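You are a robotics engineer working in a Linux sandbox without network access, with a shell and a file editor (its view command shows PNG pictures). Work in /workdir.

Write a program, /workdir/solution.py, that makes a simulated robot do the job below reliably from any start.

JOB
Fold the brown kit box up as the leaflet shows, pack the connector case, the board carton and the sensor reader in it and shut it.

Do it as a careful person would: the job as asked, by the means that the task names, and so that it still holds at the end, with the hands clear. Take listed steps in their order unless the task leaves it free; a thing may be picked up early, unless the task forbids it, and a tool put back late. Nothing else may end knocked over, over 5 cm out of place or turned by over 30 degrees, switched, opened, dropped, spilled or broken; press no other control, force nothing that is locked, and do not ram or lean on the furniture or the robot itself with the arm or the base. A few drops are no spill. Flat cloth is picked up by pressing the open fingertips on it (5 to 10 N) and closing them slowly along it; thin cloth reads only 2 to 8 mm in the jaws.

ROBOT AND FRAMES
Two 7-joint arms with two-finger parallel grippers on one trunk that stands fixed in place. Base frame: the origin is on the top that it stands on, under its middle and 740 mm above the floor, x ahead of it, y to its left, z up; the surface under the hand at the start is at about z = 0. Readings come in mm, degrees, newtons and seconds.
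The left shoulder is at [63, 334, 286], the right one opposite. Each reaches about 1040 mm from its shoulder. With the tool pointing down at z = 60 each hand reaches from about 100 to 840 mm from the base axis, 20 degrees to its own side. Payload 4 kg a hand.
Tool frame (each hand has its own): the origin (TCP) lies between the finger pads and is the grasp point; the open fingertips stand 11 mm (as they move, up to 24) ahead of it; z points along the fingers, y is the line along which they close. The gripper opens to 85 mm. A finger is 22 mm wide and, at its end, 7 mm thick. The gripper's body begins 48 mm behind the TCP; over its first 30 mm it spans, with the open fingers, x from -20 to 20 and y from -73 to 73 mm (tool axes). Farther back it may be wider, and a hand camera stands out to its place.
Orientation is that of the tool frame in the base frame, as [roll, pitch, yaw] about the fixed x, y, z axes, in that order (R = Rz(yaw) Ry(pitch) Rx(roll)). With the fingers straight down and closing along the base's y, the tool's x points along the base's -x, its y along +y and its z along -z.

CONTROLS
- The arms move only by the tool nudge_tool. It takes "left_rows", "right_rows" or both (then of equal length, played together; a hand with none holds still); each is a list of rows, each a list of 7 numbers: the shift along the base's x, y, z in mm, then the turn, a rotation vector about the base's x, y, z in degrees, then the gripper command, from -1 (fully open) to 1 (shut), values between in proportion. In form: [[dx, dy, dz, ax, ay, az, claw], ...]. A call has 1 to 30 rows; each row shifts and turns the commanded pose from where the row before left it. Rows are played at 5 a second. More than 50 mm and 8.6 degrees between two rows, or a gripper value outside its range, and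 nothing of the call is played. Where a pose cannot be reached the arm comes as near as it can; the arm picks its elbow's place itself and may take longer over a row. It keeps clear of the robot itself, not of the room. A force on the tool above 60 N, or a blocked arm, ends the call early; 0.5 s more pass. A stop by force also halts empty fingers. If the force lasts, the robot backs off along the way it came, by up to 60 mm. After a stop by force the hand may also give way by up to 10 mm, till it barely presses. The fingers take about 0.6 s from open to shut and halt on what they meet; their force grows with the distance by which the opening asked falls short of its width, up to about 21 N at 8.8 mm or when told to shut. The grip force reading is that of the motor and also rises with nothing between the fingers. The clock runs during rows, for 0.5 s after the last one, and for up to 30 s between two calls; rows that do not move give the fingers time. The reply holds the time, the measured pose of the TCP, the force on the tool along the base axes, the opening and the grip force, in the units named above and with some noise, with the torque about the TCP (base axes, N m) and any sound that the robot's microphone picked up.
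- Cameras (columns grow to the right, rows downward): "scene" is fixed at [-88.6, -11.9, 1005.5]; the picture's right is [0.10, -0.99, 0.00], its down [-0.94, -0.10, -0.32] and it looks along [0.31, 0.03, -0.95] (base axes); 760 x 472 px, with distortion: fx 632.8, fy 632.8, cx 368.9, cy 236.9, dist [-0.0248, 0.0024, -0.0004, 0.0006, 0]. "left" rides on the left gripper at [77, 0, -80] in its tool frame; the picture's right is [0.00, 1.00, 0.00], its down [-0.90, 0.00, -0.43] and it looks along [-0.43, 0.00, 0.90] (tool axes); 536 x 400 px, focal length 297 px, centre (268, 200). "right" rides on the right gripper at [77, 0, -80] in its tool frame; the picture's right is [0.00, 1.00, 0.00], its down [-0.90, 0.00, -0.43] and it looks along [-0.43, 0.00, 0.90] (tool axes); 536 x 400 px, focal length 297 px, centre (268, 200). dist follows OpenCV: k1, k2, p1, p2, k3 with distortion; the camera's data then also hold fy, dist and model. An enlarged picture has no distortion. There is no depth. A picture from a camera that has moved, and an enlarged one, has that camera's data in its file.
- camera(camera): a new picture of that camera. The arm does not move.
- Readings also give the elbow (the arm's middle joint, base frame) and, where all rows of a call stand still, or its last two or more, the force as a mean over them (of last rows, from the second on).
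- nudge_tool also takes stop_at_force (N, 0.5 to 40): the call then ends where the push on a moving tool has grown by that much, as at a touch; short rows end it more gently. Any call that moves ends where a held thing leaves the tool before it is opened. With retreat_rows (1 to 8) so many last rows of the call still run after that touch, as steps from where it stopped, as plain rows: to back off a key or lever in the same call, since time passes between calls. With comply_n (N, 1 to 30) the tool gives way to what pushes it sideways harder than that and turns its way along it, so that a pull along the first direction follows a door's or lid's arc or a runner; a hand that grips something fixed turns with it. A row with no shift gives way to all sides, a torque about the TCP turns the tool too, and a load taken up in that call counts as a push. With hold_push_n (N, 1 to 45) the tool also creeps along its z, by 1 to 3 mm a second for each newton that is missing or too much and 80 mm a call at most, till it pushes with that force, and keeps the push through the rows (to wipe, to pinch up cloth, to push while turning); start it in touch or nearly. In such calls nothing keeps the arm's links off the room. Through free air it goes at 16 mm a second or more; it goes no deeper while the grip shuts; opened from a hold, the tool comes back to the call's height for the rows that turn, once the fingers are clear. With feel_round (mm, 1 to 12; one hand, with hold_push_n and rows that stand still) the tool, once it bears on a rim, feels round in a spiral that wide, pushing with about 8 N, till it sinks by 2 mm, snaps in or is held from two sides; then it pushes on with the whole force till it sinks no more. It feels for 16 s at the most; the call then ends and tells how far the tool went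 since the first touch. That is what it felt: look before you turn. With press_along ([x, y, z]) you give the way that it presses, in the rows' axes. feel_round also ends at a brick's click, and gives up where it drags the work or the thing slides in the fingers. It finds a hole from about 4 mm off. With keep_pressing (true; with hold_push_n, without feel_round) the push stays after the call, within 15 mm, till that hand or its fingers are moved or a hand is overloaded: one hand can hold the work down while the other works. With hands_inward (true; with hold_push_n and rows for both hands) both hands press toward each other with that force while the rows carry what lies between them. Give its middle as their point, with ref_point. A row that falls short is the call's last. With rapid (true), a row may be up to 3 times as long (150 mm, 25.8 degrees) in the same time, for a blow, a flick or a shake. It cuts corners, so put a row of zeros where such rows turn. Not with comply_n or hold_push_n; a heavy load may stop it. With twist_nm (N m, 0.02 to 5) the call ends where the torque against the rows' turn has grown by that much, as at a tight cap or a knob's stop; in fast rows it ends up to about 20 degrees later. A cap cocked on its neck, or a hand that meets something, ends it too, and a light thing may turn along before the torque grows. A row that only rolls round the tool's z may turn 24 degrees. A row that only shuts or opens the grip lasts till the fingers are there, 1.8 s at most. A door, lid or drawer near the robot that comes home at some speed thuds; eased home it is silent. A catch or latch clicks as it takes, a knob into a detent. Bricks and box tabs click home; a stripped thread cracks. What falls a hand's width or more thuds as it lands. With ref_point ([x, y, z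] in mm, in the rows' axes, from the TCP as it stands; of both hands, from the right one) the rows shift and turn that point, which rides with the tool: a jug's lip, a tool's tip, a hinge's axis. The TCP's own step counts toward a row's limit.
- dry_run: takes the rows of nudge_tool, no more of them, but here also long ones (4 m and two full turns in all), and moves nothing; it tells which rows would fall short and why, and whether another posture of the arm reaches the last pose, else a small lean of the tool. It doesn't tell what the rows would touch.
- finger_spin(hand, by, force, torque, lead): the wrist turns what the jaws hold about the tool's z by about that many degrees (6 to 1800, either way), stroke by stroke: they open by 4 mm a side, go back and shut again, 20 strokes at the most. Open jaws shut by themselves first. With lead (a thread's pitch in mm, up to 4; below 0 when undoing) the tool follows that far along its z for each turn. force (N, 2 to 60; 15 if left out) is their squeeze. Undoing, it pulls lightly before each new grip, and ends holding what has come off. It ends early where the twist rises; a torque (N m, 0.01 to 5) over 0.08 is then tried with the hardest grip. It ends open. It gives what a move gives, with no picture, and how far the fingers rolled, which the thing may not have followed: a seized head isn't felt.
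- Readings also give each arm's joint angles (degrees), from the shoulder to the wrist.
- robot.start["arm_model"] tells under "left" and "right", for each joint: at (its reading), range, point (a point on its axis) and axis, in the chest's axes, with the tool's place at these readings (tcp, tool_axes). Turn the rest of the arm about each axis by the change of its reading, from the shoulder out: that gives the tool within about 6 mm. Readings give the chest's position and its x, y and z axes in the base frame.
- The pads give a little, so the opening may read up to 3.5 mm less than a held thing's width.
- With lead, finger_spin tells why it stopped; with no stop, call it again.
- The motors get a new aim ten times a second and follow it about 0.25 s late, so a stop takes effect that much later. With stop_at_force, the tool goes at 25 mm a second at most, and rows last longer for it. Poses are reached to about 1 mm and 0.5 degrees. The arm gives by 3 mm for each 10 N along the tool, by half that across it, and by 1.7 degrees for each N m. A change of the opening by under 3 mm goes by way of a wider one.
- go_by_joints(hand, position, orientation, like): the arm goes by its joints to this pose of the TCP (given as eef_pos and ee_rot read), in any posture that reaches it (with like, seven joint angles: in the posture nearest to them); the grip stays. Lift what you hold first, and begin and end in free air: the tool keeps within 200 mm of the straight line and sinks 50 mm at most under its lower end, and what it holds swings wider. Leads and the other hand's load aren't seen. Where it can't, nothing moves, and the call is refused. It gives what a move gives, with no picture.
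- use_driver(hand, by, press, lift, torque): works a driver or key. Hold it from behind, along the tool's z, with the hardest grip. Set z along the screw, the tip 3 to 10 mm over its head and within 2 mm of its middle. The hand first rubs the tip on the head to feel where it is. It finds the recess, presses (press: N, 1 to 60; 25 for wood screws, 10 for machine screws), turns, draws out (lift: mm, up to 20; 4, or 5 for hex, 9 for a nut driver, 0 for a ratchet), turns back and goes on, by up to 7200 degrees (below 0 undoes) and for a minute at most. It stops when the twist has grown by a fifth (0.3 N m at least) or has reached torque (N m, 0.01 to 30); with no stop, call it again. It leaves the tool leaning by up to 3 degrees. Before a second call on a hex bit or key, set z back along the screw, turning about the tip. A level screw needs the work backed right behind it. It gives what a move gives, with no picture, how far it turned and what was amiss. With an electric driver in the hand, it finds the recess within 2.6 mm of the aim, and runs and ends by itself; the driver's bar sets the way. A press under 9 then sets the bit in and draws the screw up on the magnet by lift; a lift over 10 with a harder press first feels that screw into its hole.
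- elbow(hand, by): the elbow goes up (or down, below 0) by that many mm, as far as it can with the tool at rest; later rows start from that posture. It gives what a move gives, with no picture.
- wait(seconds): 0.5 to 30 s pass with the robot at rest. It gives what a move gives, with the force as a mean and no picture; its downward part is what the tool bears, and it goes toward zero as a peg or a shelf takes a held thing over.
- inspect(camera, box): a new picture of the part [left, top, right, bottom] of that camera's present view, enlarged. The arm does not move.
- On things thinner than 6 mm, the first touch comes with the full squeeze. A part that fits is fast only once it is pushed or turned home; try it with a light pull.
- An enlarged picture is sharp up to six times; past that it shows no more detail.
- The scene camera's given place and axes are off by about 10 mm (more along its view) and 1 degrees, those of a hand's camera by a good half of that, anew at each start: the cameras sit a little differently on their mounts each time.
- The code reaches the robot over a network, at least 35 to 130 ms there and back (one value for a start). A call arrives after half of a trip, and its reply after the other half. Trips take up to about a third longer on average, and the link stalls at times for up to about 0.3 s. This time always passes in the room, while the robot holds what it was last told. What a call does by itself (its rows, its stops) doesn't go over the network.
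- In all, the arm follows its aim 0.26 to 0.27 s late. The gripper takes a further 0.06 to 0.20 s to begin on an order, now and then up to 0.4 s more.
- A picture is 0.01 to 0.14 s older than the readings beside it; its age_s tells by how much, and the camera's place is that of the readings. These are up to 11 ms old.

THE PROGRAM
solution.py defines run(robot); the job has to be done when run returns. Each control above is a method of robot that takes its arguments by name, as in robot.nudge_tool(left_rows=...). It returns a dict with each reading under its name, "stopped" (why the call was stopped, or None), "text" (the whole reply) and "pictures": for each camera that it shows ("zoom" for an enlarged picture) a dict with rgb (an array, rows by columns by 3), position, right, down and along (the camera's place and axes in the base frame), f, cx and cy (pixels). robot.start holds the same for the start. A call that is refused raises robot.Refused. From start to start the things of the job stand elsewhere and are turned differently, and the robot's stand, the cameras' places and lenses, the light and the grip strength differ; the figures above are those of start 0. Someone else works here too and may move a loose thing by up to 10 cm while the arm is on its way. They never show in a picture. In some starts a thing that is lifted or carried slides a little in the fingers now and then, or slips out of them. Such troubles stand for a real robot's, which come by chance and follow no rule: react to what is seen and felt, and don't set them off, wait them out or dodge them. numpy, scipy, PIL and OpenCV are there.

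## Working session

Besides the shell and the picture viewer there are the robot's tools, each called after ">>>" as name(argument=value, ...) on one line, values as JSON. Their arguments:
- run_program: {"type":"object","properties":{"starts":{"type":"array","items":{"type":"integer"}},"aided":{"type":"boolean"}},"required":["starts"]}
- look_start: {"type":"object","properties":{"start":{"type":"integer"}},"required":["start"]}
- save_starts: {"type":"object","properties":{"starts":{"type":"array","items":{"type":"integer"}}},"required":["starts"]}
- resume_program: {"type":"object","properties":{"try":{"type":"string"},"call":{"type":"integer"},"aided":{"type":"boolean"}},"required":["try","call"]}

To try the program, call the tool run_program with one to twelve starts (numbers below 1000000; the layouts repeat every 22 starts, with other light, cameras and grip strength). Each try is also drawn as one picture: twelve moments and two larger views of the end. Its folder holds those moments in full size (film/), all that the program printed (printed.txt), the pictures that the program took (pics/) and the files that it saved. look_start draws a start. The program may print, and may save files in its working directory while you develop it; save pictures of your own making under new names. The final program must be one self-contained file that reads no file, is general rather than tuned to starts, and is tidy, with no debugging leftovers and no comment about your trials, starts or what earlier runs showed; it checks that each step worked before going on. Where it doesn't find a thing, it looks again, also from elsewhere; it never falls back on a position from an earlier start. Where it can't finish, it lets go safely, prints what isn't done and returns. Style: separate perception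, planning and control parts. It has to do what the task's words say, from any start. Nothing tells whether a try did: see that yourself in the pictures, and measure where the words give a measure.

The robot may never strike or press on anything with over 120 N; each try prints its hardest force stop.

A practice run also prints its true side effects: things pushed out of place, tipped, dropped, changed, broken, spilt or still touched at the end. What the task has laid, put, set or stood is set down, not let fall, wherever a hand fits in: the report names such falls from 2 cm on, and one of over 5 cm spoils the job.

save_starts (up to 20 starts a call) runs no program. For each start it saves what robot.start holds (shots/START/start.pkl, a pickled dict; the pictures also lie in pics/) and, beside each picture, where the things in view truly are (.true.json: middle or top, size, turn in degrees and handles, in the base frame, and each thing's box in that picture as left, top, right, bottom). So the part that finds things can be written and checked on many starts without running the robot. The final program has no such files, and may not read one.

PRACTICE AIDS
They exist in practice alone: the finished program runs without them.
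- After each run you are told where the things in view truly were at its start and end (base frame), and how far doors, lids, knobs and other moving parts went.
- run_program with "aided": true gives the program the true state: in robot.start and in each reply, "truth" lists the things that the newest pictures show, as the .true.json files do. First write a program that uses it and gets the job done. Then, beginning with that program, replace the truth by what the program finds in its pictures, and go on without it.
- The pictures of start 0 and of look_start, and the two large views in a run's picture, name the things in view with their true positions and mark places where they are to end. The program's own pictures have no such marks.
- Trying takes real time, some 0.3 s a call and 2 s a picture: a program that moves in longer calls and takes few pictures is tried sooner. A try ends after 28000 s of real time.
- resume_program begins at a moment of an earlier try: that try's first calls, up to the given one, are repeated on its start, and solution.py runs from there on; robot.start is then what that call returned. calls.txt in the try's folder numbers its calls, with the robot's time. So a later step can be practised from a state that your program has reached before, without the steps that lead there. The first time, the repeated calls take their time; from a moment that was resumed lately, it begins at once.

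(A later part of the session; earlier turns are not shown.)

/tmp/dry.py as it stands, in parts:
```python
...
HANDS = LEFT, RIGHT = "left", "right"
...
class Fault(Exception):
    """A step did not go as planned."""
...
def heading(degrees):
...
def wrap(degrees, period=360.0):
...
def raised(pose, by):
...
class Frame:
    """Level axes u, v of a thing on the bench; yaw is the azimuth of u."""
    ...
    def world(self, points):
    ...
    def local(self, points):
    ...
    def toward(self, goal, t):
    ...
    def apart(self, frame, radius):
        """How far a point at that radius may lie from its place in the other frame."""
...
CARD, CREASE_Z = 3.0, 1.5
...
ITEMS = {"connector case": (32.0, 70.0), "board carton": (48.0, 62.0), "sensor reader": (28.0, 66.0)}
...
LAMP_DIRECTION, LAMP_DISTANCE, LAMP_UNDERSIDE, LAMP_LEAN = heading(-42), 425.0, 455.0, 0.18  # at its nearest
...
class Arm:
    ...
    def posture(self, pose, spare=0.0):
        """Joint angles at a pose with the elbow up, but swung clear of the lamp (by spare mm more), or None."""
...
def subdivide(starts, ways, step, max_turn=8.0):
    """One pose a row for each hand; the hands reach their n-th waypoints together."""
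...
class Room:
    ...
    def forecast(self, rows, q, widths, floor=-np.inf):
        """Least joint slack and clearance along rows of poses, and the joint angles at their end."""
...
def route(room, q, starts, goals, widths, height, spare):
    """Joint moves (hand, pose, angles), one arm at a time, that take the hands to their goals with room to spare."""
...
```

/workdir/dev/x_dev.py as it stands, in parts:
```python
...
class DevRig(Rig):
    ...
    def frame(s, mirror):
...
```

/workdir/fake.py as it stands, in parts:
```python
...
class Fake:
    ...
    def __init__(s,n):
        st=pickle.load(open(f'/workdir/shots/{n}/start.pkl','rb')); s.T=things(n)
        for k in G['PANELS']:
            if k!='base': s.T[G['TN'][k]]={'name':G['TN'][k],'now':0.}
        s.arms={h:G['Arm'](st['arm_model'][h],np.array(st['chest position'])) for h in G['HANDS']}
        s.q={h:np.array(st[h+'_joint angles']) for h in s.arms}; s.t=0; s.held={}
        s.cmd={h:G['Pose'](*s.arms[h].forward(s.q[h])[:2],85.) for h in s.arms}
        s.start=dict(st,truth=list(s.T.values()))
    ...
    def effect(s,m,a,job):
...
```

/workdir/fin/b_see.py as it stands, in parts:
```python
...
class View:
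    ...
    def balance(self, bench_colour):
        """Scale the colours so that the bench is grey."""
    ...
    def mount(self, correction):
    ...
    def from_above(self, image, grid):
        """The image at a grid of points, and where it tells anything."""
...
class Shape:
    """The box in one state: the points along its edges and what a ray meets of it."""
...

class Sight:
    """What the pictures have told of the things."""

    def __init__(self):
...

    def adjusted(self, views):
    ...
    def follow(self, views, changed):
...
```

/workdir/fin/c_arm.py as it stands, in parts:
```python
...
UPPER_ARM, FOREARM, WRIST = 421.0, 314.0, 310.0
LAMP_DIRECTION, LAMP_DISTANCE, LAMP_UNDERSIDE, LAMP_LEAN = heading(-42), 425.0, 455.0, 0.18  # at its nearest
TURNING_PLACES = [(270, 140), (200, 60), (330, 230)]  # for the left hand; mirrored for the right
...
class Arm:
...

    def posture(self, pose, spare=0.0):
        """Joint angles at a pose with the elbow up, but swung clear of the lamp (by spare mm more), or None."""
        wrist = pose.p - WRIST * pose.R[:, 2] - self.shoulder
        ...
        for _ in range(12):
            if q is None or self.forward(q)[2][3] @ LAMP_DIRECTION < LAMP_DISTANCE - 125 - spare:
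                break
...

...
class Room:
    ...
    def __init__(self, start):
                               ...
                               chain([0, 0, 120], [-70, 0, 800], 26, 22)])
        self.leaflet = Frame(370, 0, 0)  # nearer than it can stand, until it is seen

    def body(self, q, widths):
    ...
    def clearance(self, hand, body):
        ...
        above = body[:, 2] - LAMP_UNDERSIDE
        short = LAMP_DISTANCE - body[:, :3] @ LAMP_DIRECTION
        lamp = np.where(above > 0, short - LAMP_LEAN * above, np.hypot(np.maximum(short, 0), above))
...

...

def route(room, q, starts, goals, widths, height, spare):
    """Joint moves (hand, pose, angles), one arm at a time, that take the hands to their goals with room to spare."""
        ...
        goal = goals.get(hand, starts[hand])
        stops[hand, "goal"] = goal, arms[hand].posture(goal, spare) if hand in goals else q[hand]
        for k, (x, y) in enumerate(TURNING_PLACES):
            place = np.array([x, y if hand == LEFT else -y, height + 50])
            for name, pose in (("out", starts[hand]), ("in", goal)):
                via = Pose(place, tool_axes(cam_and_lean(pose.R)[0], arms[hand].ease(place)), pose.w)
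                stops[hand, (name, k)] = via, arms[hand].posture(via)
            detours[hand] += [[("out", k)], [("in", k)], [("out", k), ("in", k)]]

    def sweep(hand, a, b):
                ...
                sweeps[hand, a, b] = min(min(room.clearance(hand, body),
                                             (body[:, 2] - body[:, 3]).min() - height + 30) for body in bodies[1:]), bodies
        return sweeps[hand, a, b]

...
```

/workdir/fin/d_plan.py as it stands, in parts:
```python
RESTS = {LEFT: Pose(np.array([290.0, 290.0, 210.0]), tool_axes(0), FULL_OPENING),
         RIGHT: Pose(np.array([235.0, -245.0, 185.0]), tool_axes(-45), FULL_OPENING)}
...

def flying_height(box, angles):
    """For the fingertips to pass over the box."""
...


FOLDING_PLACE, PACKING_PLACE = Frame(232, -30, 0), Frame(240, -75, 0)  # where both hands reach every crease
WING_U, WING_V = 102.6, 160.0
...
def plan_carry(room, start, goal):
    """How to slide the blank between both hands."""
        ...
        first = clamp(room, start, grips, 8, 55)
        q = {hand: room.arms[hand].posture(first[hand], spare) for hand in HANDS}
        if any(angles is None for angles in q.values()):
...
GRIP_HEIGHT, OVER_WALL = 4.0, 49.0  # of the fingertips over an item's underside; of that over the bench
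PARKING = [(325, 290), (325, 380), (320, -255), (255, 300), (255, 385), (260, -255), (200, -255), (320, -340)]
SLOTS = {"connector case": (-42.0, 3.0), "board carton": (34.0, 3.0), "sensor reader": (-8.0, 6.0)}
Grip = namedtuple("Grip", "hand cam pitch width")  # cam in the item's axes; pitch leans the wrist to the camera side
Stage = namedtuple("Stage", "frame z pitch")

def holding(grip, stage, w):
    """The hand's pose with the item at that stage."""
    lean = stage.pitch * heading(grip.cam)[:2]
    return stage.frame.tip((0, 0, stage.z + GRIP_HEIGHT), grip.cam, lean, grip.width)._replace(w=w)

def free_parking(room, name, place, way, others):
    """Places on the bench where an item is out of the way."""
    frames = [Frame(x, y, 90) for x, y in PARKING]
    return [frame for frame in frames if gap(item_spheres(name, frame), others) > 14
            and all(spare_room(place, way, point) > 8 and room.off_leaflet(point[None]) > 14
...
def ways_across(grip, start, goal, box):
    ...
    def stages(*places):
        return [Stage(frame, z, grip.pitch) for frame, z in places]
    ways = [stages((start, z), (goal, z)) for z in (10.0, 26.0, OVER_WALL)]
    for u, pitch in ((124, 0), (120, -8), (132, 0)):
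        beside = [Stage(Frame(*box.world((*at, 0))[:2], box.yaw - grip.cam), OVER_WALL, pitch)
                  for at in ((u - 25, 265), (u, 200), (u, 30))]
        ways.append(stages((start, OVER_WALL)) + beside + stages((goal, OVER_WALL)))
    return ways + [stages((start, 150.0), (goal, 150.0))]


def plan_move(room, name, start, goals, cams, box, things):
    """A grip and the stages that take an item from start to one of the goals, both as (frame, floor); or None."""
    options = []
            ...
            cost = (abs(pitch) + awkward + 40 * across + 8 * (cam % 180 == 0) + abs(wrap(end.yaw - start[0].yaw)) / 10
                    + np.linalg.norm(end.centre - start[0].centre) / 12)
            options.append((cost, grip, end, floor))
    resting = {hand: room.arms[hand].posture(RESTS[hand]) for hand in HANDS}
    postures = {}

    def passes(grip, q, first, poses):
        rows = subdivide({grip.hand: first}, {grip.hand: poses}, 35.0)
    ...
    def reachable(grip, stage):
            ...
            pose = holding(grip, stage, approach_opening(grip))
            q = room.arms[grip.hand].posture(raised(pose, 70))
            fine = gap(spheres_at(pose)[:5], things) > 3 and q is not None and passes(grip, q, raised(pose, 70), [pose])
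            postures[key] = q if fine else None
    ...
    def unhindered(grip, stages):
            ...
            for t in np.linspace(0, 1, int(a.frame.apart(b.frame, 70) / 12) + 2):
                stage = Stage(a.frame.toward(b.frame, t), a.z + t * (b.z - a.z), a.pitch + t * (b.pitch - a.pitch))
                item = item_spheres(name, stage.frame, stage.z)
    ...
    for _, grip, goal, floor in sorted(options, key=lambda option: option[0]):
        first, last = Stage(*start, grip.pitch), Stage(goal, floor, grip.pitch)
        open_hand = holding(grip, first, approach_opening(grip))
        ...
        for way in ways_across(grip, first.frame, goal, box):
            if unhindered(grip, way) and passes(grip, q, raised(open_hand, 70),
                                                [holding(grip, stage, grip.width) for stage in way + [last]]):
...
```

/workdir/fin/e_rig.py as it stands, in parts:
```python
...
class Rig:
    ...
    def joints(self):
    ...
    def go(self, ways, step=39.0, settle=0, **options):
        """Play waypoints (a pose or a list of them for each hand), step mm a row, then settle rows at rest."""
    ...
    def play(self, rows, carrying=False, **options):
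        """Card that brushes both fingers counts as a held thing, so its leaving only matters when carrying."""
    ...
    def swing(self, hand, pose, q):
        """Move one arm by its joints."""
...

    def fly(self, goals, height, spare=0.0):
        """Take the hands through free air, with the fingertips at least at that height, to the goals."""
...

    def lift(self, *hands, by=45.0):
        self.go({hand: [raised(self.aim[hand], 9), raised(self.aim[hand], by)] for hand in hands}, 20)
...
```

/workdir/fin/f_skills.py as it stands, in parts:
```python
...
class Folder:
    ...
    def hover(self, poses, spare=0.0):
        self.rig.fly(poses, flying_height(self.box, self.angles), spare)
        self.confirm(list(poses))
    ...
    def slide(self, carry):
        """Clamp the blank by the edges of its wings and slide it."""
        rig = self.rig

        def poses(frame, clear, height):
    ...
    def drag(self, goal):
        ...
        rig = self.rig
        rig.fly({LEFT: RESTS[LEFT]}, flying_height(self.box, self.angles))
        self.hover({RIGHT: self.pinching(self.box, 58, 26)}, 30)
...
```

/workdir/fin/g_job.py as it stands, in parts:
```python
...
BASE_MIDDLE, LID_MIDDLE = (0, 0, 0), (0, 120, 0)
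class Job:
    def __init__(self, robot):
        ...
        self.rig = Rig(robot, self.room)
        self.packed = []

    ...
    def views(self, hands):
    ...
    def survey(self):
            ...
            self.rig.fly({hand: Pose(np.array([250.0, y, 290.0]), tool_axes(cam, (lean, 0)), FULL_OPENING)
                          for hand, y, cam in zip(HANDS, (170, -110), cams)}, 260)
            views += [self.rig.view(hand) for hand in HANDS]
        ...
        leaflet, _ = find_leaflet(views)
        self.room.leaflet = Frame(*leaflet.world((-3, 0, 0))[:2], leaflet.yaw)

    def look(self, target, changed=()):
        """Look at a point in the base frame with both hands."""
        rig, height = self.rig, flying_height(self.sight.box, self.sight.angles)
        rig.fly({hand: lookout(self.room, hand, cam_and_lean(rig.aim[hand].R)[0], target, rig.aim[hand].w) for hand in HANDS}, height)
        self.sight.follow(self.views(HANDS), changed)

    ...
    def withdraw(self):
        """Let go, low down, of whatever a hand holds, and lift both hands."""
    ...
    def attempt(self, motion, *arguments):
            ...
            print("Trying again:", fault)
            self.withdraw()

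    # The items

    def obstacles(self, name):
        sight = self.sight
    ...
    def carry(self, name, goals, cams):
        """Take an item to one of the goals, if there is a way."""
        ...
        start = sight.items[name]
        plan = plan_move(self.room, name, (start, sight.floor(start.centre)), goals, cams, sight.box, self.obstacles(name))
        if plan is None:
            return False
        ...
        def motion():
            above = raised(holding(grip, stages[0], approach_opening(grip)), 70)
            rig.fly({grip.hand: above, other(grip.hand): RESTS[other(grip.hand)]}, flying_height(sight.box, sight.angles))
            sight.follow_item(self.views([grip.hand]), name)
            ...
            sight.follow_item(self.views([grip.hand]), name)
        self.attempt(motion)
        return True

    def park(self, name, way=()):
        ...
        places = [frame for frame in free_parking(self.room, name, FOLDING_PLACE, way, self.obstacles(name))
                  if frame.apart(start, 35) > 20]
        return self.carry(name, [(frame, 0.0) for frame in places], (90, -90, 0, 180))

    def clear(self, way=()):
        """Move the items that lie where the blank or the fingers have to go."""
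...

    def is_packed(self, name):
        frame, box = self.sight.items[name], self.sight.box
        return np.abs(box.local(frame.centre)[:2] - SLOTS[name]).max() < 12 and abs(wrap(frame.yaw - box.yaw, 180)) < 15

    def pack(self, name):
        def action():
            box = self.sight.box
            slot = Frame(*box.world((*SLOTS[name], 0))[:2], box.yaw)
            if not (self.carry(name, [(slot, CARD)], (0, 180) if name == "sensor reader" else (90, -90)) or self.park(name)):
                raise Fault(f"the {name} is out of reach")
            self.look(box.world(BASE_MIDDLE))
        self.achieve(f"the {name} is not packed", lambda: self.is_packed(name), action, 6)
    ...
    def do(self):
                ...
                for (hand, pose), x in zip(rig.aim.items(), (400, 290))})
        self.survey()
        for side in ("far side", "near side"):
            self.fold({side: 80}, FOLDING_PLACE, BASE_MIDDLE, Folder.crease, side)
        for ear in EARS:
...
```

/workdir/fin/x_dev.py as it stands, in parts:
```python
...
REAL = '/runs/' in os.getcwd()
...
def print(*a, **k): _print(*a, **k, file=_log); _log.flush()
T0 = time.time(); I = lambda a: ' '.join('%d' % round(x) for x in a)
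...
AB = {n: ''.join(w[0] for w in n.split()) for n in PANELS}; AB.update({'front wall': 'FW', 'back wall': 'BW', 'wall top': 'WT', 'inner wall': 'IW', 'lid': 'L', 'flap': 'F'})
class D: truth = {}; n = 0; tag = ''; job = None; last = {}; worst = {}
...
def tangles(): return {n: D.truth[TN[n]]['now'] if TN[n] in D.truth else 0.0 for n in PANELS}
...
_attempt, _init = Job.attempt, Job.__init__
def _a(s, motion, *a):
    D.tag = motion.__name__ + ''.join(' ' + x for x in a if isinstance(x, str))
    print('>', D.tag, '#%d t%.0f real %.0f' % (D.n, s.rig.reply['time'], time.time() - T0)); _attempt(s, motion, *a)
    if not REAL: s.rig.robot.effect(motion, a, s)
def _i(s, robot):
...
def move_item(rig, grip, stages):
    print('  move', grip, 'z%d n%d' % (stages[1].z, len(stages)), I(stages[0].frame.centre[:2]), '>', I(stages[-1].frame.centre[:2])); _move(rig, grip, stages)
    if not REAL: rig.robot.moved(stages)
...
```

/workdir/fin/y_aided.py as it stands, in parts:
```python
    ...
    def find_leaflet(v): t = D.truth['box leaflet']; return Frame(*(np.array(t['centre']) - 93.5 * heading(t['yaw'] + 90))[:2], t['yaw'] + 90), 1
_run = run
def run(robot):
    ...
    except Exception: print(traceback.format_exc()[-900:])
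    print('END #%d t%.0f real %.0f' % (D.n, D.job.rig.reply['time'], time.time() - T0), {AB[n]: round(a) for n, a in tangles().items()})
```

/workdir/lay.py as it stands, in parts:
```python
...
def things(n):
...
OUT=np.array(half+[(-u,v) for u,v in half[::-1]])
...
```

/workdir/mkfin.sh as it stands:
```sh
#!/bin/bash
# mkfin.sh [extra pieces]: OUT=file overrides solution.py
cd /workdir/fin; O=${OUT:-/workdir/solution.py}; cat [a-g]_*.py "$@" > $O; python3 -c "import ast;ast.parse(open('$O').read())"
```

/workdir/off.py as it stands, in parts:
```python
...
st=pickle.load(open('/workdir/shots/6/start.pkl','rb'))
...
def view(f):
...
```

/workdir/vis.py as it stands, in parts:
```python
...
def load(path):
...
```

```bash
cd /workdir && python3 - <<'EOF'
s=open('fin/d_plan.py').read()
s=s.replace("PARKING = [(325, 290), (325, 380), (320, -255), (255, 300), (255, 385), (260, -255), (200, -255), (320, -340)]",
"PARKING = [Frame(x, y, 90) for x, y in ((325, 290), (325, 380), (325, -245), (255, 300), (255, 385), (260, -250), (200, -250))]")
s=s.replace('''    frames = [Frame(x, y, 90) for x, y in PARKING]
    return [frame for frame in frames if''','''    return [frame for frame in PARKING if''')
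s=s.replace('''def free_parking(''','''def alike(a, b, distance, angle):
    """Whether an item lies much the same in two frames."""
    return np.linalg.norm(a.centre - b.centre) < distance and abs(wrap(a.yaw - b.yaw, 180)) < angle


def free_parking(''')
s=s.replace('''def plan_move(room, name, start, goals, cams, box, things):
    """A grip and the stages that take an item from start to one of the goals, both as (frame, floor); or None."""''',
'''def plan_move(room, name, start, goals, cams, box, things, failed):
    """A grip and the stages that take an item from start to one of the goals, both as (frame, floor); or None.

    Grips that have failed before come later.
    """''')
s=s.replace('''                    + np.linalg.norm(end.centre - start[0].centre) / 12)''','''                    + np.linalg.norm(end.centre - start[0].centre) / 12 + 15 * failed.count(grip))''')
s=s.replace('''    postures = {}

    def passes''','''    postures, above = {}, max(70.0, things[:, 2].max() + 15)

    def passes''')
s=s.replace("posture(raised(pose, 70))","posture(raised(pose, above))").replace("passes(grip, q, raised(pose, 70), [pose])","passes(grip, q, raised(pose, above), [pose])").replace("raised(open_hand, 70)","raised(open_hand, above)")
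open('fin/d_plan.py','w').write(s)
s=open('fin/g_job.py').read()
s=s.replace("self.packed = []","self.packed, self.failed_grips = [], []")
s=s.replace("sight.box, self.obstacles(name))\n        if plan","sight.box,\n                         self.obstacles(name), self.failed_grips)\n        if plan")
s=s.replace('''            self.withdraw()

    # The items''','''            self.withdraw()
            return False
        return True

    # The items''')
s=s.replace('''        self.attempt(motion)
        return True''','''        if not self.attempt(motion):
            self.failed_grips.append(grip)
        return True''')
s=s.replace("if frame.apart(start, 35) > 20]","if not alike(frame, start, 15, 15)]")
s=s.replace('''    def clear(self, way=()):''','''    def line_up(self, way):
        """Lay the items out where they are easy to pack from, those farthest from the robot's middle first."""
        for _ in range(2):
            for name in sorted(ITEMS, key=lambda name: -np.linalg.norm(self.sight.items[name].centre)):
                if not any(alike(self.sight.items[name], place, 30, 25) for place in PARKING):
                    self.park(name, way)

    def clear(self, way=()):''')
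s=s.replace('''        self.survey()
        for side''','''        self.survey()
        self.line_up([self.sight.box] + plan_carry(self.room, self.sight.box, FOLDING_PLACE).frames)
        for side''')
s=s.replace('''        frame, box = self.sight.items[name], self.sight.box
        return np.abs(box.local(frame.centre)[:2] - SLOTS[name]).max() < 12 and abs(wrap(frame.yaw - box.yaw, 180)) < 15''',
'''        return alike(self.sight.items[name], self.slot(name), 12, 15)''')
s=s.replace('''    def is_packed(self, name):''','''    def slot(self, name):
        return Frame(*self.sight.box.world((*SLOTS[name], 0))[:2], self.sight.box.yaw)

    def is_packed(self, name):''')
s=s.replace('''            box = self.sight.box
            slot = Frame(*box.world((*SLOTS[name], 0))[:2], box.yaw)
            if not (self.carry(name, [(slot, CARD)], (0, 180) if name == "sensor reader" else (90, -90)) or self.park(name)):''',
'''            cams = (0, 180) if name == "sensor reader" else (90, -90)
            if not (self.carry(name, [(self.slot(name), CARD)], cams) or self.park(name)):''')
s=s.replace("self.look(box.world(BASE_MIDDLE))","self.look(self.sight.box.centre)")
open('fin/g_job.py','w').write(s)
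s=open('fin/x_dev.py').read()
s=s.replace("time.time() - T0)); _attempt(s, motion, *a)\n    if not REAL: s.rig.robot.effect(motion, a, s)","time.time() - T0)) if REAL else 0; ok = _attempt(s, motion, *a)\n    if not REAL and ok: s.rig.robot.effect(motion, a, s)\n    return ok")
s=s.replace("print('  move', grip, 'z%d n%d'","print('  move', *grip, 'z%d n%d'")
open('fin/x_dev.py','w').write(s)
s=open('fin/y_aided.py').read()
s=s.replace("{AB[n]: round(a) for n, a in tangles().items()})","*(['%s=%d' % (AB[n], round(a)) for n, a in tangles().items()] if REAL else []))")
open('fin/y_aided.py','w').write(s)
EOF
OUT=/tmp/dry.py ./mkfin.sh x_dev.py y_aided.py && export OMP_NUM_THREADS=1 OPENBLAS_NUM_THREADS=1 && (python3 fake.py $(seq 0 10) > /tmp/a.txt 2>&1 & python3 fake.py $(seq 11 21) > /tmp/b.txt 2>&1; wait); cat /tmp/a.txt /tmp/b.txt | grep -v "do:15\|far front ear ear" | sed 's/^ *//; s/\.0 / /' | paste -sd';' | sed 's/;=====/\n==/g' | cut -c1-700
```

```text
===== 0;move left 90 9 32 z10 n4 272 316 > 325 290;move right 180 18 66 z10 n4 236 -201 > 325 -245;move left -90 18 48 z26 n4 183 201 > 325 380;move left 90 0 32 z49 n7 325 290 > 198 -72;move left 90 0 48 z49 n7 325 380 > 274 -72;move right 0 -18 66 z49 n4 325 -245 > 232 -69;Trying again: no free way for the hands;Trying again: no free way for the hands;Trying again: no free way for the hands;Trying again: no free way for the hands;Not done: not folded: back wall, lid;END #391 t736 real 38
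== 1;move left 90 0 48 z10 n4 300 427 > 325 380;move left -90 27 32 z10 n4 178 377 > 255 300;move right 0 18 66 z10 n4 112 -118 > 325 -245;! slide slide:1137 1 r-leaf | 1 lj4;move left -90 18 32 z49 n7 255 300 > 198 -72;move left 90 0 48 z49 n7 325 380 > 274 -72;move right 0 18 66 z49 n4 325 -245 > 232 -69;Trying again: no free way for the hands;Trying again: no free way for the hands;Trying again: no free way for the hands;Trying again: no free way for the hands;Not done: not folded: back wall, lid;END #392 t734 real 38
== 2;move left 90 0 32 z10 n4 323 147 > 325 290;move right 0 27 66 z10 n4 160 -264 > 325 -245;move left -90 9 48 z26 n4 228 163 > 325 380;! slide slide:1137 4 r-leaf | 0 lj4;move left 90 0 32 z49 n7 325 290 > 198 -72;move left 90 0 48 z49 n7 325 380 > 274 -72;move right 0 18 66 z49 n4 325 -245 > 232 -69;Trying again: no free way for the hands;Trying again: no free way for the hands;Trying again: no free way for the hands;Trying again: no free way for the hands;Not done: not folded: back wall, lid;END #391 t727 real 47
== 3;move left 90 0 48 z10 n4 351 198 > 325 380;move right 0 9 66 z10 n4 328 -178 > 325 -245;move left 90 9 32 z10 n4 257 265 > 325 290;move left 90 0 32 z49 n7 325 290 > 198 -72;move left 90 0 48 z49 n7 325 380 > 274 -72;move right 0 18 66 z49 n4 325 -245 > 232 -69;Trying again: no free way for the hands;Trying again: no free way for the hands;Trying again: no free way for the hands;Trying again: no free way for the hands;Not done: not folded: back wall, lid;END #391 t733 real 38
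== 4;move left 90 9 48 z10 n4 291 377 > 325 380;move left 180 27 70 z10 n4 184 381 > 325 290;Not done: an item is in the way and out of reach;END #39 t71 real 23
== 5;Trying again: no free way for the hands;move left 90 0 48 z10 n4 285 93 > 325 290;move left 180 18 70 z150 n4 64 165 > 325 380;Trying again: no free way for the hands;move left 90 0 32 z49 n7 325 380 > 198 -72;move left 90 0 48 z49 n7 325 290 > 274 -72;Not done: the sensor reader is out of reach;END #355 t676 real 44
== 6;! motion motion:1465 -1 l-r 18 3 | 8 rj4;move left 90 27 28 z10 n4 267 -304 > 260 -250;! motion move_item:1370 1 l-r 2 5 | 32 lj6;move left -90 18 48 z10 n4 238 309 > 325 290;! slide slide:1137 3 r-leaf | 1 lj4;move right -90 -9 32 z150 n4 3 176 > 198 -72;move left 90 0 48 z150 n4 325 290 > 274 -72;move right 0 -18 66 z49 n4 260 -250 > 232 -69;Trying again: no free way for the hands;Trying again: no free way for the hands;Trying again: no free way for the hands;Trying again: no free way for the hands;Not done: not folded: back wall, lid;END #379 t750 real 57
== 7;move left -90 18 48 z10 n4 239 339 > 325 380;move left 90 0 32 z10 n4 320 218 > 325 290;Trying again: no free way for the hands;Trying again: no free way for the hands;Trying again: no free way for the hands;Trying again: no free way for the hands;Trying again: no free way for the hands;Trying again: no free way for the hands;Trying again: no free way for the hands;Trying again: no free way for the hands;Trying again: no free way for the hands;Trying again: no free way for the hands;Not done: an item is in the way;END #40 t73 real 50
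== 8;move left -90 0 48 z10 n4 329 258 > 325 290;move right 180 18 66 z10 n4 242 -207 > 325 -245;move left 0 18 70 z26 n4 187 213 > 325 380;! slide slide:1137 6 r-leaf | 1 lj4;move left 90 0 32 z49 n7 325 380 > 198 -72;move left 90 0 48 z150 n4 325 290 > 274 -72;move right 0 -18 66 z49 n4 325 -245 > 232 -69;Trying again: no free way for the hands;Trying again: no free way for the hands;Trying again: no free way for the hands;Trying again: no free way for the hands;Not done: not folded: back wall, lid;END #391 t749 real 40
== 9;move left -90 9 48 z10 n4 283 220 > 325 290;move left 0 36 70 z10 n4 65 210 > 325 380;! slide slide:1137 2 r-leaf | 2 lj4;move left 90 0 32 z49 n7 325 380 > 198 -72;move left 90 0 48 z150 n4 325 290 > 274 -72;move left 0 9 66 z49 n4 23 -122 > 232 -69;Trying again: no free way for the hands;Trying again: no free way for the hands;Trying again: no free way for the hands;Trying again: no free way for the hands;Not done: not folded: back wall, lid;END #379 t724 real 56
== 10;move left 90 0 48 z10 n4 269 181 > 325 290;move right 0 18 66 z10 n4 180 -172 > 325 -245;! motion move_item:1361 2.5 r-lamp | 5 rj4;! motion move_item:1362 2.5 r-lamp | 5 rj4;move left -90 27 32 z26 n4 132 195 > 325 380;! slide slide:1137 7 l-r 3 3 | 1 lj4;move left 90 0 32 z49 n7 325 380 > 198 -72;move left 90 0 48 z49 n7 325 290 > 274 -72;move right 0 18 66 z49 n4 325 -245 > 232 -69;Trying again: no free way for the hands;Trying again: no free way for the hands;Trying again: no free way for the hands;Trying again: no free way for the hands;Not done: not folded: back wall, lid;END #394 t742 real 39
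== 11;move left -90 27 32 z10 n4 187 338 > 325 380;move right 0 -18 66 z10 n4 163 -170 > 325 -245;! slide slide:1137 3 r-leaf | 0 lj4;move left 90 0 32 z49 n7 325 380 > 198 -72;move left 90 0 48 z49 n7 334 268 > 274 -72;move right 0 -18 66 z49 n4 325 -245 > 232 -69;Trying again: no free way for the hands;Trying again: no free way for the hands;Trying again: no free way for the hands;Trying again: no free way for the hands;Not done: not folded: back wall, lid;END #383 t725 real 42
== 12;move left 0 9 70 z10 n4 276 326 > 325 290;move left 90 27 48 z26 n4 158 235 > 325 380;move right 180 18 66 z10 n4 177 -177 > 325 -245;! motion move_item:1361 2.5 r-lamp | 2 rj4;! motion move_item:1362 2.5 r-lamp | 2 rj4;! slide slide:1137 3 r-leaf | 1 lj4;move left 90 0 32 z49 n7 325 290 > 198 -72;move left 90 0 48 z49 n7 325 380 > 274 -72;move right 0 -18 66 z49 n4 325 -245 > 232 -69;Trying again: no free way for the hands;Trying again: no free way for the hands;Trying again: no free way for the hands;Trying again: no free way for the hands;Not done: not folded: back wall, lid;END #389 t728 real 38
== 13;move left 90 0 48 z10 n4 308 235 > 325 290;move left -90 0 32 z26 n4 306 97 > 325 380;! slide slide:1137 5 r-leaf | 0 lj4;move left 90 0 32 z49 n7 325 380 > 198 -72;move left 90 0 48 z49 n7 325 290 > 274 -72;Not done: the sensor reader is out of reach;END #350 t662 real 47
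== 14;move left 90 0 32 z10 n4 286 216 > 325 290;move right 0 27 66 z10 n4 204 -179 > 325 -245;move left 180 27 62 z26 n4 139 225 > 325 380;! slide slide:1137 1 r-leaf | 1 lj4;move left 90 0 32 z49 n7 325 290 > 198 -72;move left 90 0 48 z49 n7 325 380 > 274 -72;move right 0 18 66 z49 n4 325 -245 > 232 -69;Trying again: no free way for the hands;Trying again: no free way for the hands;Trying again: no free way for the hands;Trying again: no free way for the hands;Not done: not folded: back wall, lid;END #390 t726 real 43
== 15;move left 90 0 48 z10 n4 306 220 > 325 290;move right 0 9 66 z10 n4 304 -218 > 325 -245;move left 0 -9 70 z150 n4 160 123 > 325 380;move left 90 0 32 z49 n7 325 380 > 198 -72;move left 90 0 48 z150 n4 325 290 > 274 -72;move right 0 18 66 z49 n4 325 -245 > 232 -69;Trying again: no free way for the hands;Trying again: no free way for the hands;Trying again: no free way for the hands;Trying again: no free way for the hands;Not done: not folded: back wall, lid;END #394 t763 real 46
== 16;move left -90 9 48 z10 n4 242 431 > 325 380;move left 0 27 70 z10 n4 192 318 > 325 290;move right 0 9 66 z10 n4 191 -109 > 325 -245;! slide slide:1137 4 r-leaf | 1 lj4;move left 90 0 32 z49 n7 325 290 > 198 -72;move left 90 0 48 z49 n7 325 380 > 274 -72;move right 0 18 66 z49 n4 325 -245 > 232 -69;Trying again: no free way for the hands;Trying again: no free way for the hands;Trying again: no free way for the hands;Trying again: no free way for the hands;Not done: not folded: back wall, lid;END #393 t730 real 41
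== 17;move left 0 9 70 z10 n4 243 218 > 325 290;move left 90 27 48 z26 n4 123 188 > 325 380;move left 90 0 32 z49 n7 325 290 > 198 -72;move left 90 0 48 z49 n7 325 380 > 274 -72;move left 180 -9 66 z49 n4 52 -188 > 232 -69;Trying again: no free way for the hands;Trying again: no free way for the hands;Trying again: no free way for the hands;Trying again: no free way for the hands;Not done: not folded: back wall, lid;END #380 t703 real 49
== 18;move left 90 0 48 z10 n4 348 370 > 325 380;move left 180 27 70 z10 n4 254 303 > 255 300;move right 0 9 66 z10 n4 286 -95 > 325 -245;move left -90 18 32 z49 n7 255 300 > 198 -72;move left 90 0 48 z49 n7 325 380 > 274 -72;move right 0 18 66 z49 n4 325 -245 > 232 -69;Trying again: no free way for the hands;Trying again: no free way for the hands;Trying again: no free way for the hands;Trying again: no free way for the hands;Not done: not folded: back wall, lid;END #393 t745 real 41
== 19;move left 0 36 66 z10 n4 245 -329 > 325 290;! motion move_item:1365 1 l-leaf | 10 lj4;move left -90 36 32 z10 n4 161 313 > 325 380;move right 0 18 62 z10 n4 168 188 > 260 -250;! motion move_item:1365 2 r-post 27 19 | 4 rj4;! slide slide:1137 5 r-leaf | 1 lj4;move left 90 0 32 z49 n7 325 380 > 198 -72;move right 0 27 62 z10 n4 260 -250 > 200 -250;move right 0 27 62 z10 n4 200 -250 > 260 -250;move right 0 27 62 z10 n4 260 -250 > 200 -250;move right 0 27 62 z10 n4 200 -250 > 260 -250;move right 0 27 62 z10 n4 260 -250 > 200 -250;move right 0 27 62 z10 n4 200 -250 > 260 -250;Not done: the board carton is not packed;END #455 t837 real 49
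== 20;move left 0 -9 62 z10 n4 247 246 > 325 290;move left -90 0 32 z26 n4 313 151 > 325 380;move right 0 18 66 z10 n4 178 -184 > 325 -245;! slide slide:1137 1 r-leaf | 0 lj4;move left 90 0 32 z49 n7 325 380 > 198 -72;move left 90 0 48 z150 n4 325 290 > 274 -72;move right 0 18 66 z49 n4 325 -245 > 232 -69;Trying again: no free way for the hands;Trying again: no free way for the hands;Trying again: no free way for the hands;Trying again: no free way for the hands;Not done: not folded: back wall, lid;END #393 t730 real 45
== 21;move left 90 0 48 z10 n4 322 240 > 325 290;move left 0 18 70 z10 n4 208 262 > 325 380;move right 0 18 66 z10 n4 128 -153 > 325 -245;! slide slide:1137 1 r-leaf | 1 lj4;move left 90 0 32 z49 n7 325 380 > 198 -72;move left 90 0 48 z150 n4 325 290 > 274 -72;move right 0 18 66 z49 n4 325 -245 > 232 -69;Trying again: no free way for the hands;Trying again: no free way for the hands;Trying again: no free way for the hands;Trying again: no free way for the hands;Not done: not folded: back wall, lid;END #392 t750 real 39
```

```bash
cd /workdir && cat > t8.py <<'EOF'
from off import *
cal=pickle.load(open('cal052.pkl','rb'))
for d in sorted(glob.glob('runs/052_*')):
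    n=int(d.split('start')[1]); V=[view(f) for f in sorted(glob.glob(d+'/shot*.pkl'))]; col,M,_=cal[n]
    for v in V: v.balance(col[v.hand]); v.mount(M[v.hand])
    x,y=np.meshgrid(np.arange(150.,350,8),np.arange(400.,700,2),indexing='ij'); grid=np.dstack([x,y,0*x]); S=[]
    for v in V:
        logs,shown=v.from_above(v.logs,grid); st=np.abs(logs[:,3:]-logs[:,:-3]).sum(axis=2); st[~(shown[:,3:]&shown[:,:-3])]=np.nan; S.append(st)
    import warnings; warnings.simplefilter('ignore')
    m=np.nanmedian(np.vstack(S),axis=0); k=np.flatnonzero(m>0.3)
    print(n,y[0,k]+3,'%.2f'%np.nanmax(m[:k[0]-3]),'%.2f'%np.nanmax(m))
EOF
python3 t8.py
```

```text
0 [407. 409. 411. 413. 423. 425. 427. 429. 431. 433. 435.] 2.72 2.72
1 [505. 507. 509. 511. 513. 521. 523. 525. 533. 689. 691.] 0.14 1.35
11 [405. 407. 409. 411. 413. 415. 423. 425. 429. 433. 587. 589. 591.] 2.99 2.99
16 [505. 507. 509. 511. 513. 521. 523. 525. 527. 529. 531. 533. 683. 685. 687.] 0.04 2.25
17 [405. 407. 409. 411. 413. 415. 423. 425. 427. 429. 431. 433. 583. 585. 587. 589. 591. 593.] 2.24 2.24
2 [407. 409. 411. 413. 415. 423. 425. 427. 429. 433. 435. 693. 695.] 2.40 2.40
5 [405. 407. 409. 411. 413. 423. 425. 429. 433. 585. 587. 589. 591. 689. 691. 693.] 2.86 2.86
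9 [407. 409. 411. 413. 415. 423. 425. 427. 429. 431. 433. 435. 589. 591. 593. 691. 693. 695.] 3.12 3.12
```

```bash
cd /workdir && python3 - <<'EOF'
s=open('fin/b_see.py').read()
s=s.replace('''class Sight:''','''def find_bench_end(views):
    """The y of the bench's left end, which is the first edge to run all the way beyond the left arm; or None."""
    x, y = np.meshgrid(np.arange(150.0, 350.0, 8.0), np.arange(390.0, 640.0, 2.0), indexing="ij")
    strong = seen = 0
    for view in views:
        logs, shown = view.from_above(view.logs, np.dstack([x, y, np.zeros_like(x)]))
        both = shown[:, 3:] & shown[:, :-3]
        strong = strong + (both & (np.abs(logs[:, 3:] - logs[:, :-3]).sum(axis=2) > 0.3)).sum(axis=0)
        seen = seen + both.sum(axis=0)
    edges = np.flatnonzero(strong > 0.5 * seen + 2)
    return float(y[0, edges[0] + 3]) if len(edges) else None


class Sight:''')
open('fin/b_see.py','w').write(s)

s=open('fin/c_arm.py').read()
s=s.replace('''LAMP_DIRECTION, LAMP_DISTANCE, LAMP_UNDERSIDE, LAMP_LEAN = heading(-42), 425.0, 455.0, 0.18  # at its nearest''',
'''LAMP_DIRECTION, LAMP_UNDERSIDE, LAMP_LEAN = heading(-42), 455.0, 0.18  # a panel over the bench's right end
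LAMP_FROM_BENCH_END = 764.0  # along that direction, from the point of the left end that is abreast of the robot''')
s=s.replace('''    def posture(self, pose, spare=0.0):
        """Joint angles at a pose with the elbow up, but swung clear of the lamp (by spare mm more), or None."""''',
'''    def posture(self, pose, elbow_limit):
        """Joint angles at a pose with the elbow up, but no farther than that toward the lamp; or None."""''')
s=s.replace("@ LAMP_DIRECTION < LAMP_DISTANCE - 125 - spare:","@ LAMP_DIRECTION < elbow_limit:")
s=s.replace('''        self.leaflet = Frame(370, 0, 0)  # nearer than it can stand, until it is seen
''','''        self.leaflet, self.bench_end = Frame(370, 0, 0), 510.0  # as cramped as can be, until they are seen
        self.box = np.zeros((1, 3))  # points along its edges

    def lamp_distance(self):
        return LAMP_FROM_BENCH_END + self.bench_end * LAMP_DIRECTION[1]

    def posture(self, hand, pose, spare=0.0):
        return self.arms[hand].posture(pose, min(self.lamp_distance() - 125, 320) - spare)

    def flying_height(self, hand, *poses):
        """For the fingertips to pass over the box anywhere from the hand's own side to the poses."""
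        side = 1 if hand == LEFT else -1
        inmost = min([60.0] + [side * pose.p[1] for pose in poses]) - 70
        return self.box[side * self.box[:, 1] > inmost, 2].max(initial=43.0) + 15
''')
s=s.replace("short = LAMP_DISTANCE - body","short = self.lamp_distance() - body")
s=s.replace("def route(room, q, starts, goals, widths, height, spare):","def route(room, q, starts, goals, widths, heights, spare):")
s=s.replace("arms[hand].posture(goal, spare)","room.posture(hand, goal, spare)").replace("arms[hand].posture(via)","room.posture(hand, via)")
s=s.replace("height + 50]","heights[hand] + 50]").replace(".min() - height + 30)",".min() - heights[hand] + 30)")
open('fin/c_arm.py','w').write(s)

s=open('fin/d_plan.py').read()
a=s.index('def flying_height'); b=s.index('FOLDING_PLACE, PACKING')
s=s[:a]+s[b:]
s=s.replace("room.arms[hand].posture(first[hand], spare)","room.posture(hand, first[hand], spare)").replace("room.arms[hand].posture(RESTS[hand])","room.posture(hand, RESTS[hand])")
s=s.replace("((325, 290), (325, 380), (325, -245), (255, 300), (255, 385), (260, -250), (200, -250))","((322, 278), (322, 355), (325, -245), (240, 285), (240, 360), (245, -245))")
s=s.replace('''    ways = [stages((start, z), (goal, z)) for z in (10.0, 26.0, OVER_WALL)]
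    for u, pitch in ((124, 0), (120, -8), (132, 0)):
        beside = [Stage(Frame(*box.world((*at, 0))[:2], box.yaw - grip.cam), OVER_WALL, pitch)
                  for at in ((u - 25, 265), (u, 200), (u, 30))]
        ways.append(stages((start, OVER_WALL)) + beside + stages((goal, OVER_WALL)))
''','''    ways, middle = [], start.toward(goal, 0.5)
    wide = Frame(280, np.clip(middle.centre[1], -150, 150), middle.yaw)  # away from the shoulders
    for z in (10.0, 26.0, OVER_WALL):
        ways += [stages((start, z), (goal, z)), stages((start, z), (wide, z), (goal, z))]
    for u in (122, 115):
        beside = [Frame(*box.world((*at, 0))[:2], box.yaw - grip.cam) for at in ((u - 25, 265), (u, 200), (u, 30))]
        ways.append(stages(*[(frame, OVER_WALL) for frame in [start] + beside + [goal]]))
''')
s=s.replace('''    postures, above = {}, max(70.0, things[:, 2].max() + 15)
''','''    postures = {}

    def above(grip, pose):
        return raised(pose, room.flying_height(grip.hand, pose) + 10)
''')
s=s.replace("room.arms[grip.hand].posture(raised(pose, above))","room.posture(grip.hand, above(grip, pose))").replace("raised(pose, above)","above(grip, pose)").replace("raised(open_hand, above)","above(grip, open_hand)")
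s=s.replace("Stage(a.frame.toward(b.frame, t), a.z + t * (b.z - a.z), a.pitch + t * (b.pitch - a.pitch))","Stage(a.frame.toward(b.frame, t), a.z + t * (b.z - a.z))")
s=s.replace('''namedtuple("Stage", "frame z pitch")''','''namedtuple("Stage", "frame z")''').replace("stage.pitch * heading","grip.pitch * heading").replace("Stage(frame, z, grip.pitch)","Stage(frame, z)")
s=s.replace("Stage(*start, grip.pitch), Stage(goal, floor, grip.pitch)","Stage(*start), Stage(goal, floor)")
open('fin/d_plan.py','w').write(s)

s=open('fin/e_rig.py').read()
a=s.index('    def fly('); b=s.index('    def lift(')
s=s[:a]+'''    def fly(self, goals, spare=0.0, lowest=0.0):
        """Take the hands through free air to the goals, the right elbow by spare mm more off the lamp."""
        room = self.room
        heights = {hand: max(lowest, room.flying_height(hand, self.aim[hand], goals.get(hand, self.aim[hand]))) for hand in HANDS}

        def aloft(hand, pose):
            return raised(pose, max(0.0, heights[hand] + 24 - pose.p[2]))
        up = {hand: aloft(hand, self.aim[hand]) for hand in goals}
        above = {hand: aloft(hand, goal) for hand, goal in goals.items()}
        postures = {hand: room.posture(hand, pose, spare) for hand, pose in above.items()}
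        if any(q is None for q in postures.values()):
            raise Fault("a pose is out of reach")
        rows = subdivide(self.aim, {hand: [up[hand], above[hand], goals[hand]] for hand in goals}, 39.0)
        slack, clearance, q = room.forecast(rows, self.joints(), self.widths(), 2)
        if slack > 2 and clearance > 5 and all(np.abs(q[h] - postures[h])[[0, 2]].max() < 10 for h in goals):
            return self.play({hand: poses + poses[-1:] for hand, poses in rows.items()})
        if any(up[hand].p[2] > self.aim[hand].p[2] + 2 for hand in goals):
            self.go(up)
        widths = {hand: max(self.aim[hand].w, goals.get(hand, self.aim[hand]).w) for hand in HANDS}
        for hand, pose, q in route(room, self.joints(), self.aim, above, widths, heights, spare):
            self.swing(hand, pose, q)
        self.go(goals, settle=1)

'''+s[b:]
open('fin/e_rig.py','w').write(s)

s=open('fin/f_skills.py').read()
s=s.replace("self.rig.fly(poses, flying_height(self.box, self.angles), spare)","self.rig.fly(poses, spare)").replace("rig.fly({LEFT: RESTS[LEFT]}, flying_height(self.box, self.angles))","rig.fly({LEFT: RESTS[LEFT]})")
open('fin/f_skills.py','w').write(s)
s=open('fin/g_job.py').read()
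s=s.replace("cams)}, 260)","cams)}, lowest=260)").replace(", flying_height(sight.box, sight.angles))",")")
s=s.replace('''        rig, height = self.rig, flying_height(self.sight.box, self.sight.angles)
''','''        rig = self.rig
''').replace("for hand in HANDS}, height)\n        self.sight.follow(self.views(HANDS), changed)","for hand in HANDS})\n        self.sight.follow(self.views(HANDS), changed)\n        self.room.box = Shape(self.sight.box, self.sight.angles).points")
s=s.replace("leaflet.yaw)\n","leaflet.yaw)\n        self.room.bench_end = find_bench_end(views) or self.room.bench_end\n")
open('fin/g_job.py','w').write(s)
s=open('fin/y_aided.py').read()
s=s.replace("_run = run","    def find_bench_end(v): return D.job.rig.robot.end\n_run = run")
open('fin/y_aided.py','w').write(s)
s=open('fake.py').read()
s=s.replace("s.held={}","s.end=float(os.environ.get('END',510 if n in(1,4,16,18) else 410))")
open('fake.py','w').write(s)
EOF
cat > dry.sh <<'EOF'
#!/bin/bash
cd /workdir; OUT=/tmp/dry.py ./mkfin.sh x_dev.py y_aided.py || exit; export OMP_NUM_THREADS=1 OPENBLAS_NUM_THREADS=1
A=("$@"); H=$(( (${#A[@]}+1)/2 ))
python3 fake.py "${A[@]:0:$H}" > /tmp/a.txt 2>&1 & python3 fake.py "${A[@]:$H}" > /tmp/b.txt 2>&1; wait
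cat /tmp/a.txt /tmp/b.txt | grep -v " do:1" | sed 's/^ *//; s/\.0 / /; s/move left/L/; s/move right/R/; s/Trying again: //; s/ real.*//' | uniq | paste -sd';' | sed 's/;=====/\n==/g' | cut -c1-${W:-600}
EOF
chmod +x dry.sh; ./dry.sh 1 4 5 6 7 13 19 9
```

```text
===== 1;L 90 0 48 z10 n4 300 427 > 322 355;L 180 27 70 z10 n5 178 377 > 322 278;R 0 18 66 z10 n4 112 -118 > 325 -245;! slide slide:1168 1 r-leaf | 1 lj4;! ear far front ear ear:1231 -2.5 r-lamp | 12 rj4;! ear far front ear ear:1233 1.5 r-lamp | 10 rj4;L 90 0 32 z150 n4 322 278 > 198 -72;L 90 0 48 z49 n7 322 355 > 274 -72;R 0 9 66 z49 n4 325 -245 > 232 -69;! shut shut:1374 -17.5 r-lamp | 5 rj4;! shut shut:1377 -3.5 r-lamp | 8 rj4;! shut shut:1377 -0.5 r-lamp | 7 rj4;! shut shut:1381 -5.5 r-lamp | 5 rj4;! shut shut:1382 -6.5 r-lamp | 4 rj4;! shut shut:1384 -11.5 r-lamp | 4 rj4;! shut look:1437 -
== 4;L 90 9 48 z10 n4 291 377 > 322 355;L 180 27 70 z10 n4 184 381 > 322 278;Not done: an item is in the way and out of reach;END #39 t71
== 5;R 90 0 28 z10 n4 311 -263 > 325 -245;L 90 0 48 z10 n4 285 93 > 322 278;L 180 18 70 z26 n5 64 165 > 322 355;! ear far front ear look:1437 114.5 r-lamp | -15 lj7;L -90 0 32 z49 n7 322 355 > 198 -72;L 90 0 48 z49 n7 322 278 > 274 -72;R 0 0 66 z49 n4 325 -245 > 232 -69;END #410 t778
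== 6;R 90 9 28 z26 n4 267 -304 > 245 -245;L -90 18 48 z10 n4 238 309 > 322 278;! slide slide:1168 3 r-leaf | 1 lj4;! ear far front ear look:1437 114.5 r-lamp | -15 lj7;R -90 -9 32 z150 n4 3 176 > 198 -72;L 90 0 48 z150 n4 322 278 > 274 -72;R 0 -18 66 z49 n4 245 -245 > 232 -69;END #392 t793
== 7;L -90 18 48 z10 n4 239 339 > 322 355;L 90 0 32 z10 n4 320 218 > 322 278;R -90 18 28 z10 n4 242 -243 > 245 -245;! ear far front ear look:1437 114.5 r-lamp | -15 lj7;L 90 0 32 z49 n7 322 278 > 198 -72;L -90 0 48 z49 n7 322 355 > 274 -72;R 0 18 66 z49 n4 245 -245 > 232 -69;END #400 t766
== 13;L 90 0 48 z10 n4 308 235 > 322 278;R 90 27 28 z10 n5 199 -285 > 245 -245;! motion move_item:1396 -13.5 r-lamp | 8 rj4;! motion move_item:1400 -19.5 r-lamp | 19 rj4;! motion move_item:1401 -15.5 r-lamp | 19 rj4;L -90 0 32 z26 n4 306 97 > 322 355;! slide slide:1168 5 r-leaf | 0 lj4;! ear far front ear look:1437 114.5 r-lamp | -15 lj7;L -90 0 32 z49 n7 322 355 > 198 -72;L 90 0 48 z49 n7 322 278 > 274 -72;R 0 -18 66 z49 n4 245 -245 > 232 -69;END #407 t776
== 19;R 0 18 66 z10 n4 245 -329 > 245 -245;L -90 36 32 z10 n4 161 313 > 322 278;L 90 18 48 z26 n4 168 188 > 322 355;! slide slide:1168 5 r-leaf | 1 lj4;! ear far front ear look:1437 114.5 r-lamp | -15 lj7;L 90 0 32 z150 n4 322 278 > 198 -72;L 90 0 48 z49 n7 322 355 > 274 -72;R 0 18 66 z49 n4 245 -245 > 232 -69;END #407 t784
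== 9;L -90 9 48 z10 n4 283 220 > 322 278;L 0 36 70 z10 n4 65 210 > 322 355;L -90 18 28 z10 n5 23 -122 > 240 285;! slide slide:1168 2 r-leaf | 2 lj4;! ear far front ear look:1437 114.5 r-lamp | -15 lj7;L 90 0 32 z49 n7 322 355 > 198 -72;L 90 0 48 z150 n4 322 278 > 274 -72;L 0 -27 66 z150 n4 240 285 > 232 -69;END #403 t795
```

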